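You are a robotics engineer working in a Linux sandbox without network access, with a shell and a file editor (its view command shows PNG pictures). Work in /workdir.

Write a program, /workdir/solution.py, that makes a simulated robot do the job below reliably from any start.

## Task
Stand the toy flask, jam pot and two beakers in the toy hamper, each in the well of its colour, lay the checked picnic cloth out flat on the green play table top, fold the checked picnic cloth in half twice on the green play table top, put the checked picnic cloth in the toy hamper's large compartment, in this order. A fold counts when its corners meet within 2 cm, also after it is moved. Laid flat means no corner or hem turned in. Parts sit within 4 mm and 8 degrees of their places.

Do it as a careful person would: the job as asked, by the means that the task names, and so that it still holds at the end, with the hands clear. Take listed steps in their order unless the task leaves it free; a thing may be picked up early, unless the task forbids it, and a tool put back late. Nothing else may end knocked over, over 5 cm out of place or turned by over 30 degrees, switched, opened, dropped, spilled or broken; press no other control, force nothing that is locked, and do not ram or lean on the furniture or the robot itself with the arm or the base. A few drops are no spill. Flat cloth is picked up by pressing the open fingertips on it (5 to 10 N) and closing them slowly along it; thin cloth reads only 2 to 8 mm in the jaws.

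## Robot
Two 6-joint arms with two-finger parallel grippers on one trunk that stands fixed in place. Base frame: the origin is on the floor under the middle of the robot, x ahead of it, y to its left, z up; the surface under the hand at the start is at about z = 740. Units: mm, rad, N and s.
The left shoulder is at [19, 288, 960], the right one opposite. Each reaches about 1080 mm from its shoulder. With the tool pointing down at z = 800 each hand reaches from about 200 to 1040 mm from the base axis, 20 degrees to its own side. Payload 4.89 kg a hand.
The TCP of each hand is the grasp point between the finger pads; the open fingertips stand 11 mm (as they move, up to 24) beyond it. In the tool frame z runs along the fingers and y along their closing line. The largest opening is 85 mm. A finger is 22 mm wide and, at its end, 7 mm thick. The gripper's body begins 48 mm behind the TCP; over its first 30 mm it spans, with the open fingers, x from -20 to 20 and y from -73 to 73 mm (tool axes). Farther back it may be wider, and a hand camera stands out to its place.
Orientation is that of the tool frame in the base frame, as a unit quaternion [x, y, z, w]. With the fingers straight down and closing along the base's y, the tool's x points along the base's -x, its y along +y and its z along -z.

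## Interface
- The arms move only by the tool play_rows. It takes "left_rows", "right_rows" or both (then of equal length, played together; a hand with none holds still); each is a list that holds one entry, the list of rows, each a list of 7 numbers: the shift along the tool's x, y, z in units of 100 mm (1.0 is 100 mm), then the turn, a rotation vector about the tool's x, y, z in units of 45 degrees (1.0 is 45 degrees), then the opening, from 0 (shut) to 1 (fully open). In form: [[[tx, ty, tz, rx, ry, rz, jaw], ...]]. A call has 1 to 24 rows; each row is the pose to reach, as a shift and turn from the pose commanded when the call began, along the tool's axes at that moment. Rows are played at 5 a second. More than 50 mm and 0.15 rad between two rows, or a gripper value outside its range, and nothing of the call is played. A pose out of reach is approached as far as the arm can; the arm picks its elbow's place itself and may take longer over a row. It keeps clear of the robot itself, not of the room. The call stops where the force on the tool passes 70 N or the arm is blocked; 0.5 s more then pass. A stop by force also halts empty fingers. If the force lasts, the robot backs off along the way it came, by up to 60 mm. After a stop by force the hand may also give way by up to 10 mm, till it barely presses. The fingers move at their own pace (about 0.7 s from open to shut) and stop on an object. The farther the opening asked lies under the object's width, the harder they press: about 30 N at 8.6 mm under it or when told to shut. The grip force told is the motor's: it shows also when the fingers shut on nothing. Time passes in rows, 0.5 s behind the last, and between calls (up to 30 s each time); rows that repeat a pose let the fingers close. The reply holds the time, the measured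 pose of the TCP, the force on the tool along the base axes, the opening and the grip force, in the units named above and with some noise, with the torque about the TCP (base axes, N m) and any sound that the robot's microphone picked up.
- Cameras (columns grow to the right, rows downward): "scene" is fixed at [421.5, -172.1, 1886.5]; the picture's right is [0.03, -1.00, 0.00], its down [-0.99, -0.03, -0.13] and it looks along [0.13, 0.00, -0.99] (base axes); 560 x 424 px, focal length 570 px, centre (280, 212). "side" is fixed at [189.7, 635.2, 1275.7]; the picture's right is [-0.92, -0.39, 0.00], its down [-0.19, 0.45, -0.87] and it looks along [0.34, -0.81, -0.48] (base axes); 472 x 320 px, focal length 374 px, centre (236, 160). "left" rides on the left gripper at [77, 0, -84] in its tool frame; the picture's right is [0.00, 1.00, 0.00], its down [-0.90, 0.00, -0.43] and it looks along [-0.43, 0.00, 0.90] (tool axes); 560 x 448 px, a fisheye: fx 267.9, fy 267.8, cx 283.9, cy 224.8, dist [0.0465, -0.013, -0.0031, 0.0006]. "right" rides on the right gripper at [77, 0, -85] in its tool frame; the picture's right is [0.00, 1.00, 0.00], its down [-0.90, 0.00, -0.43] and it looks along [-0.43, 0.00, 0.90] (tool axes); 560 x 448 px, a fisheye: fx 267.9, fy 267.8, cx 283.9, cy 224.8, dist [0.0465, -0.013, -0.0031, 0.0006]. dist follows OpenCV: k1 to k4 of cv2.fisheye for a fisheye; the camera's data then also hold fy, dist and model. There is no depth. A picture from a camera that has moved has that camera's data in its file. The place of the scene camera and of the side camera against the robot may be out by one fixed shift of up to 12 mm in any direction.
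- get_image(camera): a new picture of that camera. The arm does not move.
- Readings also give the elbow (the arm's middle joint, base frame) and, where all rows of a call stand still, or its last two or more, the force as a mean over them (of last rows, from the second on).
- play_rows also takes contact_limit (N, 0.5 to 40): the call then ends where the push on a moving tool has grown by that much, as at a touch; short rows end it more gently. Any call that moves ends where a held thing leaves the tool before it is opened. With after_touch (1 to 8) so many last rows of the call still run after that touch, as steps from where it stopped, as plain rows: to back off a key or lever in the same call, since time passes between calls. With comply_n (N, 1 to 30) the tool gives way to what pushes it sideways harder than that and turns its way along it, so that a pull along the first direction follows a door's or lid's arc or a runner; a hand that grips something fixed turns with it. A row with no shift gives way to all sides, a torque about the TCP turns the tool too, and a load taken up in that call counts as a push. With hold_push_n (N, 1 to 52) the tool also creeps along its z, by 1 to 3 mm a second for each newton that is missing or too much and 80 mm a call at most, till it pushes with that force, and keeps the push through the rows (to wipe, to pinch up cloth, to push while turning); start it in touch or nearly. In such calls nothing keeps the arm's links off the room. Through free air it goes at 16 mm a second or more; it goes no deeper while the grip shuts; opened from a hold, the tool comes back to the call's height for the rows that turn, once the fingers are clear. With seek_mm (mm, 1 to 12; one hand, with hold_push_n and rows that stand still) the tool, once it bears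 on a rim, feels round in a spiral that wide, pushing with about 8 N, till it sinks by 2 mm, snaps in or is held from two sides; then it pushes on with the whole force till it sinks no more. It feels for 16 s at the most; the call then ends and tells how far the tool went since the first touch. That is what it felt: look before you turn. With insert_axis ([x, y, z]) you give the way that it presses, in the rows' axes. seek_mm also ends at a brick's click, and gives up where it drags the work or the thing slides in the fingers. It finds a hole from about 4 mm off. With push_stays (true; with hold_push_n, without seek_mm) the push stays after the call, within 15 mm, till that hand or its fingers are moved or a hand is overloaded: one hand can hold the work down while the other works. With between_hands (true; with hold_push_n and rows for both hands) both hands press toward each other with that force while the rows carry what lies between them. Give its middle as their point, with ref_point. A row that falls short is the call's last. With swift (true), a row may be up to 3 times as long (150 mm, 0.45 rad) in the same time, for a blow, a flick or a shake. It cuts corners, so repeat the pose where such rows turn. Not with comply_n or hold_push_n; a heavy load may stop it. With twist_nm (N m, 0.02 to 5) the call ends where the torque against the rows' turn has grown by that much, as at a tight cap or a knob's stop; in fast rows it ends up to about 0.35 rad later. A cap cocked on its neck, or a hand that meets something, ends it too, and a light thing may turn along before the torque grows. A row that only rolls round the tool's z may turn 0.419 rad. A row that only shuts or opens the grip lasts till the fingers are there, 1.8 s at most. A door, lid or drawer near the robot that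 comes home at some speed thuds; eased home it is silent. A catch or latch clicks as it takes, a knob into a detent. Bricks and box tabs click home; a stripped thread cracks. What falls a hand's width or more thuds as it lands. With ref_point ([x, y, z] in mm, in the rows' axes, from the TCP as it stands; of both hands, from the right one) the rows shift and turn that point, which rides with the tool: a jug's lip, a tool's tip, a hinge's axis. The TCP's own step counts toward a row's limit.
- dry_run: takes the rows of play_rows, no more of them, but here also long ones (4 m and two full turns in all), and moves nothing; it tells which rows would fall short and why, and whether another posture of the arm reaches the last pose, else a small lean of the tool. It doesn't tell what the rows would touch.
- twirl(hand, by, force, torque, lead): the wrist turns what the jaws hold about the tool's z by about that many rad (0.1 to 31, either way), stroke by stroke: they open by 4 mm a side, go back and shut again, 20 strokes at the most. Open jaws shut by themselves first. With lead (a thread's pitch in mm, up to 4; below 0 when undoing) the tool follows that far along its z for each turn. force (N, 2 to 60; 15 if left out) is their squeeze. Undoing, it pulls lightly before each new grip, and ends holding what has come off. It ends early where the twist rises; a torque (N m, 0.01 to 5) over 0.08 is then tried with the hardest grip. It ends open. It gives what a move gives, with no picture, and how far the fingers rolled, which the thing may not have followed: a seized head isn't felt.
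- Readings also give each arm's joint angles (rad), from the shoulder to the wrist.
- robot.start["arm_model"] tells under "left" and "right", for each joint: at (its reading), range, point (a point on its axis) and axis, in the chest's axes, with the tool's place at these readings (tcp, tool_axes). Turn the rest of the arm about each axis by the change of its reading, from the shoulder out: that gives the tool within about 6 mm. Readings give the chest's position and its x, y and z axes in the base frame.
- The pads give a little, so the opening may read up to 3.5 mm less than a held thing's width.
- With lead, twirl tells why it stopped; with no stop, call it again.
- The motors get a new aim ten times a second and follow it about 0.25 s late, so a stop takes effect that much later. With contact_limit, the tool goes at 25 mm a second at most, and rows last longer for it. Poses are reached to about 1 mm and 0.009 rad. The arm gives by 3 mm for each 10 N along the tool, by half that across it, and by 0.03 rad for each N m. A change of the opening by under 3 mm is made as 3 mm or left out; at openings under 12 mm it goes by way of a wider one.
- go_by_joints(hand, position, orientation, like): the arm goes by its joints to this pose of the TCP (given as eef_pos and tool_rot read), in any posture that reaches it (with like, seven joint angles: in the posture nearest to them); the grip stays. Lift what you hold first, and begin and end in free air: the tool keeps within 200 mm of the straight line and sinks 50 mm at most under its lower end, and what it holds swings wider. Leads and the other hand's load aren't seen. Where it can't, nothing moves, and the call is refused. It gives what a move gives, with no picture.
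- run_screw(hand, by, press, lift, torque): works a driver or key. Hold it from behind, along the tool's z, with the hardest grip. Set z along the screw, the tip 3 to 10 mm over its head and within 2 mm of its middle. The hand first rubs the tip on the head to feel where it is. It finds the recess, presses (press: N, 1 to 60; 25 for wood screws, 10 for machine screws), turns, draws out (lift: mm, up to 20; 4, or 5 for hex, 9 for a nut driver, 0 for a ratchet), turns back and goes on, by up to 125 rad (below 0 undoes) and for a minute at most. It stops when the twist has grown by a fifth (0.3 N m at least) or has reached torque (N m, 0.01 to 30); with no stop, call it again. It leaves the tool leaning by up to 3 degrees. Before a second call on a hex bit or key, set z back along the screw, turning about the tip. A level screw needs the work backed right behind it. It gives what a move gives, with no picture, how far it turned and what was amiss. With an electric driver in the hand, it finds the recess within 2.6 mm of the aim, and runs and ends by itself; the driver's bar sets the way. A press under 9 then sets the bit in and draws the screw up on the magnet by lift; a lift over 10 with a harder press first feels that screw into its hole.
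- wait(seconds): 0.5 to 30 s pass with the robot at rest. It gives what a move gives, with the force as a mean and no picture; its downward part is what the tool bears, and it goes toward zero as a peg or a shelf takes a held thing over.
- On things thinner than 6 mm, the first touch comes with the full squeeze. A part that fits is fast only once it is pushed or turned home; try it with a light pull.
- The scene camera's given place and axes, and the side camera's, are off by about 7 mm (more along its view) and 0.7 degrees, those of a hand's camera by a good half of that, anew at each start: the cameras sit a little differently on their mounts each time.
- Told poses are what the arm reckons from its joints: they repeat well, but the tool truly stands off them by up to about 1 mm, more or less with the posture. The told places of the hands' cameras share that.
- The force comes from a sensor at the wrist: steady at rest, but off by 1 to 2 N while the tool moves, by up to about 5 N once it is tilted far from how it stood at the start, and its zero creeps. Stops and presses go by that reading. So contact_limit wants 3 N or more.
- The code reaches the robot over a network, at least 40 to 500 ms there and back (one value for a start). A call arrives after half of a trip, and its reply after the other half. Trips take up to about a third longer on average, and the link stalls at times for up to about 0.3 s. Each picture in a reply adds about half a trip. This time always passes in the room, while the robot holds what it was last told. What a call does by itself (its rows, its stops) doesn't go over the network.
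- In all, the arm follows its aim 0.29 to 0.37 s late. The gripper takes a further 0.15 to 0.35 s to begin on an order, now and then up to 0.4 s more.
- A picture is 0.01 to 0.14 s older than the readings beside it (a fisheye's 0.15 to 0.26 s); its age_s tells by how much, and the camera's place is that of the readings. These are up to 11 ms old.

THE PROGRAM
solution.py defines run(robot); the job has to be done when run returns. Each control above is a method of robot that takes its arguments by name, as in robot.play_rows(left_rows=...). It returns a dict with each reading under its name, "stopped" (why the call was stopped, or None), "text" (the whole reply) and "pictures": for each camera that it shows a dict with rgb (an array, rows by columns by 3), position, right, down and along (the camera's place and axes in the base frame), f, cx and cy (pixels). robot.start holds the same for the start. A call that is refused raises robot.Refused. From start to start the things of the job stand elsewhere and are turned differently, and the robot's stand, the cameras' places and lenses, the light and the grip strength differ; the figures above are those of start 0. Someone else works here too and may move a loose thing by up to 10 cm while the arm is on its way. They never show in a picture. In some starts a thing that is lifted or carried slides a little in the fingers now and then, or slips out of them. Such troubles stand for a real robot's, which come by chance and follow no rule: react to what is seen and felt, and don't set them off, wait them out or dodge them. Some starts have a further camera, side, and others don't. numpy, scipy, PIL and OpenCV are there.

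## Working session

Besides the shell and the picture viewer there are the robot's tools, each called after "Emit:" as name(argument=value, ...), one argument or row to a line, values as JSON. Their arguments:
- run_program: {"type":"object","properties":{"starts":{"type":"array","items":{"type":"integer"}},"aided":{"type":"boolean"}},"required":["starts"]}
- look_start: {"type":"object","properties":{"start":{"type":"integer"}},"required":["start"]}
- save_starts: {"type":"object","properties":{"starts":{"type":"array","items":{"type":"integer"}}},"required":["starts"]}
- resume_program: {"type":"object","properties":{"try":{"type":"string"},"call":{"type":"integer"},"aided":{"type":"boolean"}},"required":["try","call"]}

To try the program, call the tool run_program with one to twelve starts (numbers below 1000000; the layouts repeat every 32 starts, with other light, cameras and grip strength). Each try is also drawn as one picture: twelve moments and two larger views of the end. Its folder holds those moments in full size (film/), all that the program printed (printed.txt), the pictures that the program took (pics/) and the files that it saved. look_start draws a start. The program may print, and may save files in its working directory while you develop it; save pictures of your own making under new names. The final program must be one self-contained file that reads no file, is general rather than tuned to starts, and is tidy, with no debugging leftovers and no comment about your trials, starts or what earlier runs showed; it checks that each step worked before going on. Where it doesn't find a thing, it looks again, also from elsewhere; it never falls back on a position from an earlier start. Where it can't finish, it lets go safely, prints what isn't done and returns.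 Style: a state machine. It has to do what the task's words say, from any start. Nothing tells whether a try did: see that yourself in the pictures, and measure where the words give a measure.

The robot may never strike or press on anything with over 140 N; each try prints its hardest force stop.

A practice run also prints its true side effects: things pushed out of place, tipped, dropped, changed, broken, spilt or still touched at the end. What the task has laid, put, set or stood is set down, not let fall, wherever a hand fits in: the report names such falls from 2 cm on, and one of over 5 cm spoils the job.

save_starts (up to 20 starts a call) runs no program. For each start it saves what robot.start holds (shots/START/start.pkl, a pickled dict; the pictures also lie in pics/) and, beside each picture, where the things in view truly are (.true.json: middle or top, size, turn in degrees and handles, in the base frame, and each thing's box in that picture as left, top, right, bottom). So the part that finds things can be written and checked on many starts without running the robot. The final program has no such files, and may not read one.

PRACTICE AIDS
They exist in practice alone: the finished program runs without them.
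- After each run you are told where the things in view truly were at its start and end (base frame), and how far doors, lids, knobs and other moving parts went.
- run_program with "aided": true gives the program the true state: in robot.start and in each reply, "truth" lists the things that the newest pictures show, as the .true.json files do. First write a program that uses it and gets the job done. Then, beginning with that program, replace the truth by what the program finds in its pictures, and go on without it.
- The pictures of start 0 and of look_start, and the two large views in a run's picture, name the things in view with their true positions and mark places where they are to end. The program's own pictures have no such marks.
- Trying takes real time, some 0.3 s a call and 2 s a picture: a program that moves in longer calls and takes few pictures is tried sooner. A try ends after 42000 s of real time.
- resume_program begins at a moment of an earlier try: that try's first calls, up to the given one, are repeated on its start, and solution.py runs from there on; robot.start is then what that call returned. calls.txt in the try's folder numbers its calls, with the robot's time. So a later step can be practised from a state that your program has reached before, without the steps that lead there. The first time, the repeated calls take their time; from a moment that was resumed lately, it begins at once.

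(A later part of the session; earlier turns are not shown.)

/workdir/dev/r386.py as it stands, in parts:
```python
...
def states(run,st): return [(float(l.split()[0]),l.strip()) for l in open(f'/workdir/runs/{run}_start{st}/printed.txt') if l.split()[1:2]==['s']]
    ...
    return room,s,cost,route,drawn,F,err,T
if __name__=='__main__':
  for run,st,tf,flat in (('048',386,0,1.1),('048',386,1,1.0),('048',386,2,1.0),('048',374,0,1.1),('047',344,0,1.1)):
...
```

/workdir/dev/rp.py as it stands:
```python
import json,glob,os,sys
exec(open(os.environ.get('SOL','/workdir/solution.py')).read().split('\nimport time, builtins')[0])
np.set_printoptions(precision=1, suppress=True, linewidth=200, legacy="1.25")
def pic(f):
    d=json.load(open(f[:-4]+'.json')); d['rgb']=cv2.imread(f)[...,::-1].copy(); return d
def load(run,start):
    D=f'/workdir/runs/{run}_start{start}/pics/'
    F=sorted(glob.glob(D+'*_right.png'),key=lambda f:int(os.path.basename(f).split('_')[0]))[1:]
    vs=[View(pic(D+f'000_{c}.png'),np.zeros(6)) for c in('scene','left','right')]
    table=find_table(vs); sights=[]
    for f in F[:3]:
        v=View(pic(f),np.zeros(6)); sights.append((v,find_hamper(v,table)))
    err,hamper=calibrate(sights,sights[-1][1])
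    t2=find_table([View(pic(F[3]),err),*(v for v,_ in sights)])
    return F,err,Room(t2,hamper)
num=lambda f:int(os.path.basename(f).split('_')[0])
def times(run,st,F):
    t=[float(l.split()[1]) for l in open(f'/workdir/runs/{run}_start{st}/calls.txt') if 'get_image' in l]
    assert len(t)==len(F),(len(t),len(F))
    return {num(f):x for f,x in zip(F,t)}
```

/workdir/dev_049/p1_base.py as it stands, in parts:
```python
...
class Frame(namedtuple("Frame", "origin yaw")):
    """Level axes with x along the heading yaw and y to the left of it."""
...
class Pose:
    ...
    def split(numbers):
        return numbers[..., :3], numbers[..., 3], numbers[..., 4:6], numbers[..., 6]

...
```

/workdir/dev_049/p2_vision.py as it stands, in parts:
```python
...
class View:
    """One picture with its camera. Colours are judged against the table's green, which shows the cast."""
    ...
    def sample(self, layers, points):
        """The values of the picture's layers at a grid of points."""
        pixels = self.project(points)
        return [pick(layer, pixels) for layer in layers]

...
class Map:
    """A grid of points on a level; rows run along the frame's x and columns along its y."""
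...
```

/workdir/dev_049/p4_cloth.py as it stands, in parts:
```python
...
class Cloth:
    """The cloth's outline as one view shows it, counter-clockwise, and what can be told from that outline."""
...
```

View /workdir/dev/m.png

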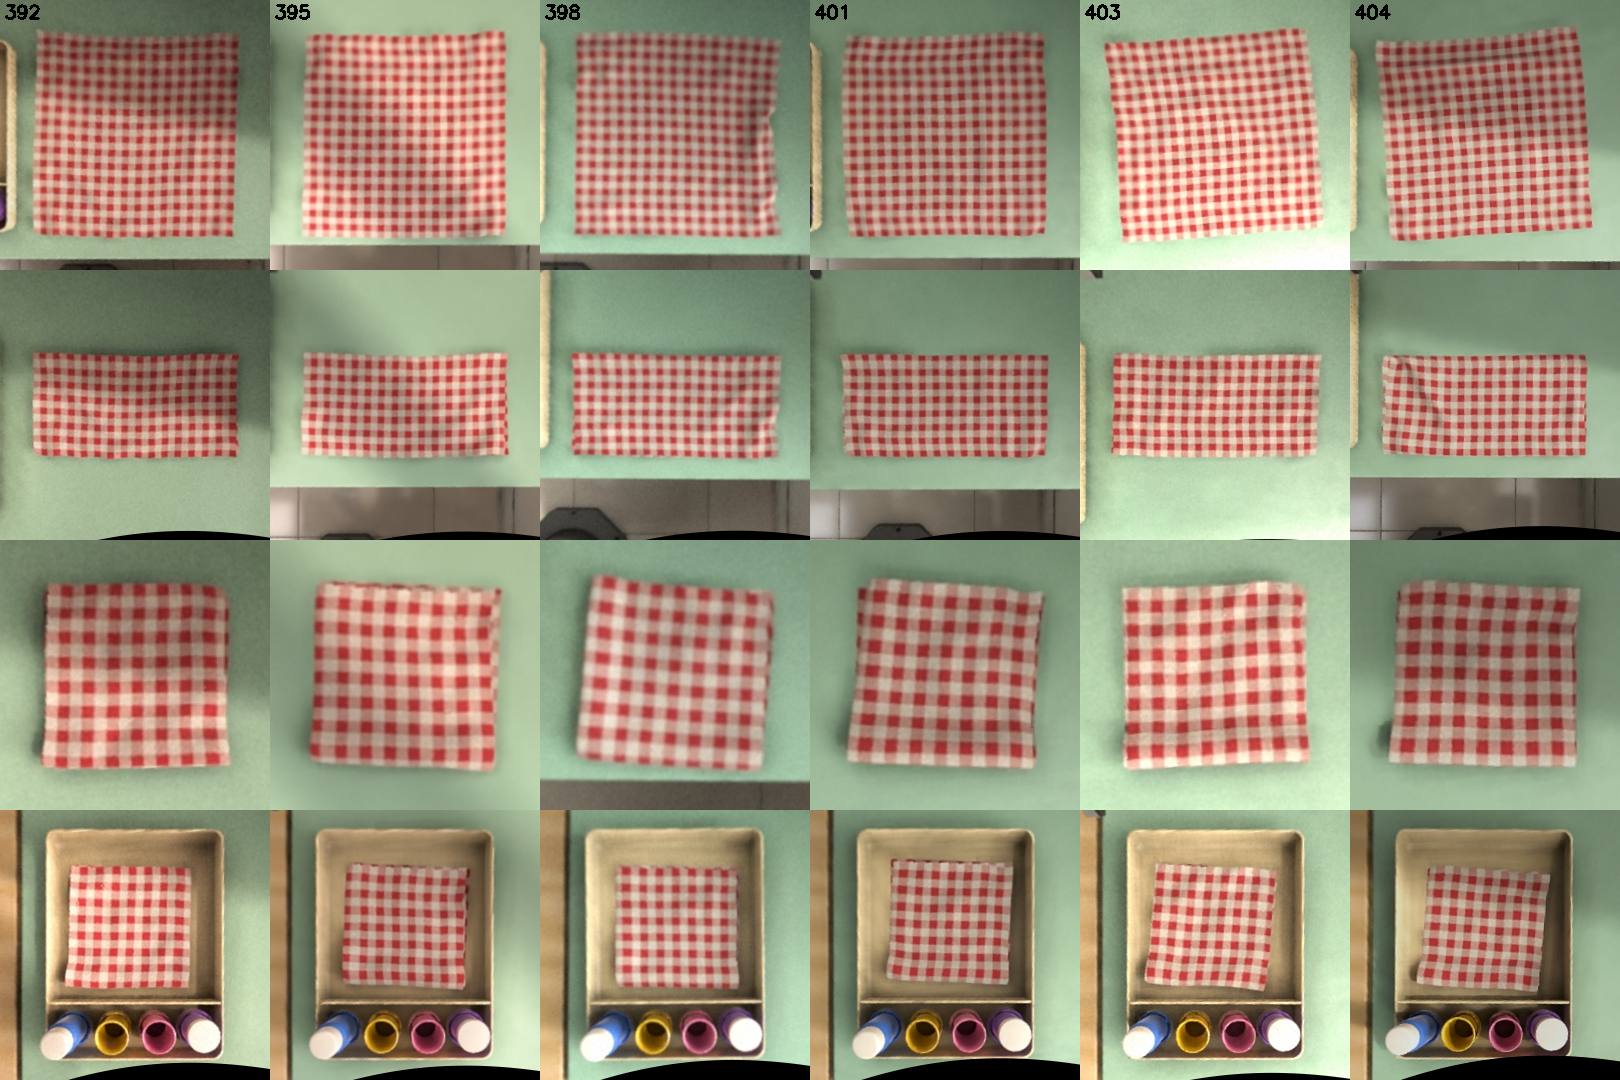

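View /workdir/dev/m2.png

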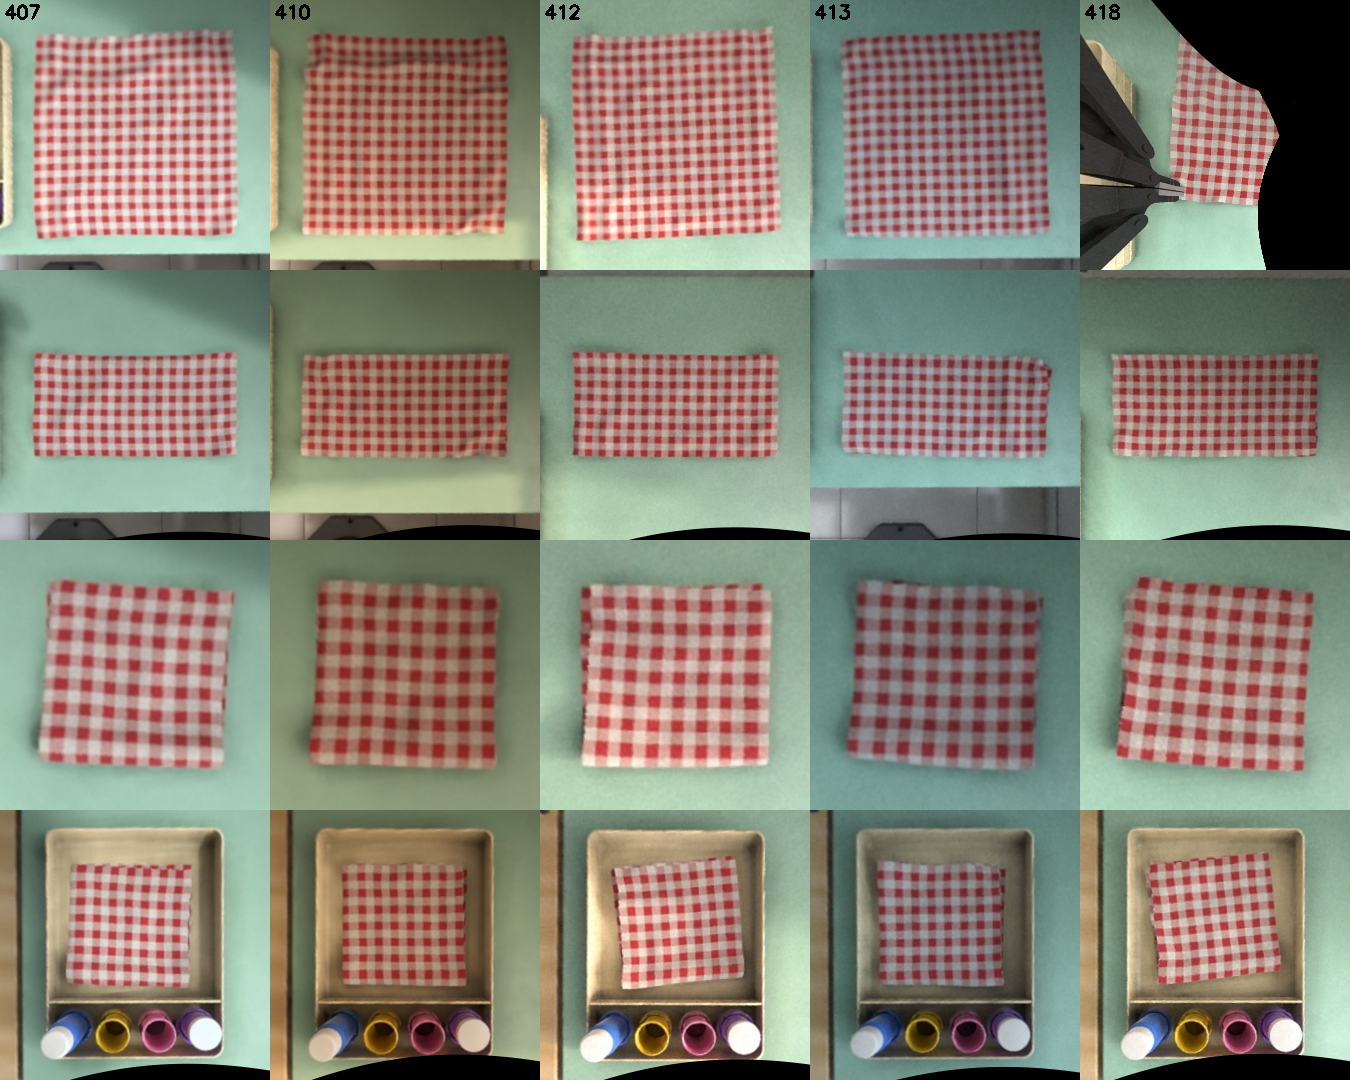

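```bash
cd /workdir/dev; cut -c10- ../runs/049_start399/printed.txt | sort | uniq -c | sort -rn | head; grep -n "fold\|slide\|put the" ../runs/049_start399/printed.txt | head -20; cat > fin2.py <<'E'
exec(open('r386.py').read().split("if __name__")[0])
def tile(f,err,room,txt):
    v=View(pic(f),err); cl=Cloth(v,room.table,room.hamper); g=Map(Frame(cl.centre,0.),(210,210),210/135.,742)
    im=np.ascontiguousarray(v.sample([v.rgb],g.points)[0][::-1,::-1,::-1].astype(np.uint8)[:270,:270]); cv2.putText(im,txt+' %.2f'%cl.share,(4,18),0,.55,(0,0,0),2); return im
F,err,room=load('049',418); T=times('049',418,F); tiles=[tile([f for f in F if T[num(f)]<=852][-1],err,room,'418')]
F,err,room=load('049',399); T=times('049',399,F); S=[t for t,l in states('049',399) if 'lay the' in l]
for t in S[4::3][:17]: tiles.append(tile([f for f in F if T[num(f)]<=t+1.6][-1],err,room,'399 %d'%t))
cv2.imwrite('m.png',np.vstack([np.hstack(tiles[i:i+6]) for i in (0,6,12)]))
E
python3 fin2.py
```

```text
     89 smooth the cloth
     65 turn a corner of the cloth out
     64 lay the cloth out flat
      6 stand the toys in their wells
      1 ing to lay the cloth out flat: the left hand fell short of its pose
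      1 find the table and the hamper
      1  lay the cloth out flat; fold the cloth in half; fold the cloth in half again; put the cloth in the hamper.
227:Not done: lay the cloth out flat; fold the cloth in half; fold the cloth in half again; put the cloth in the hamper.
```

View /workdir/dev/m.png

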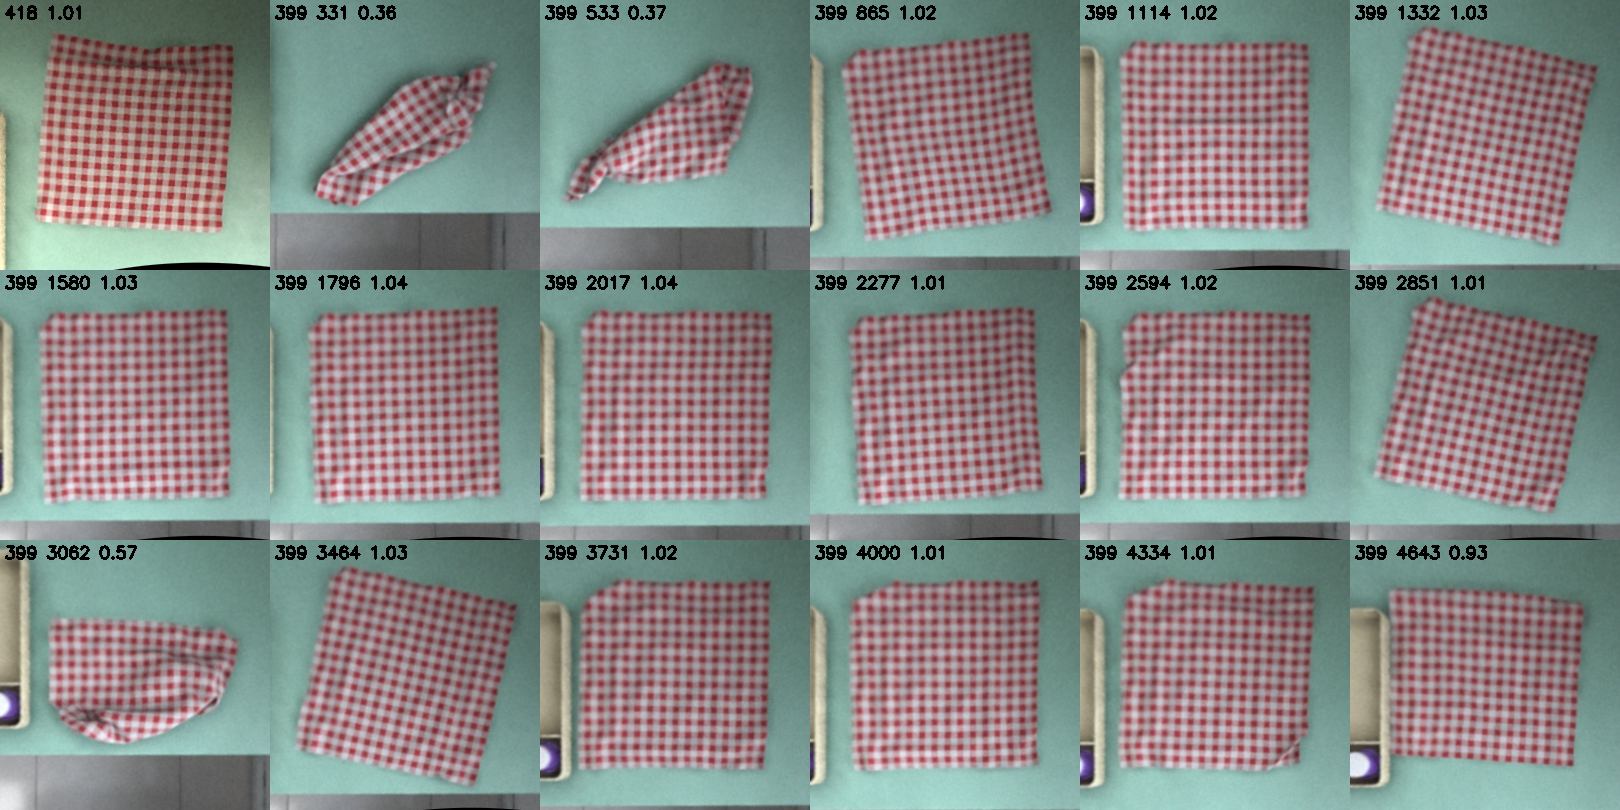

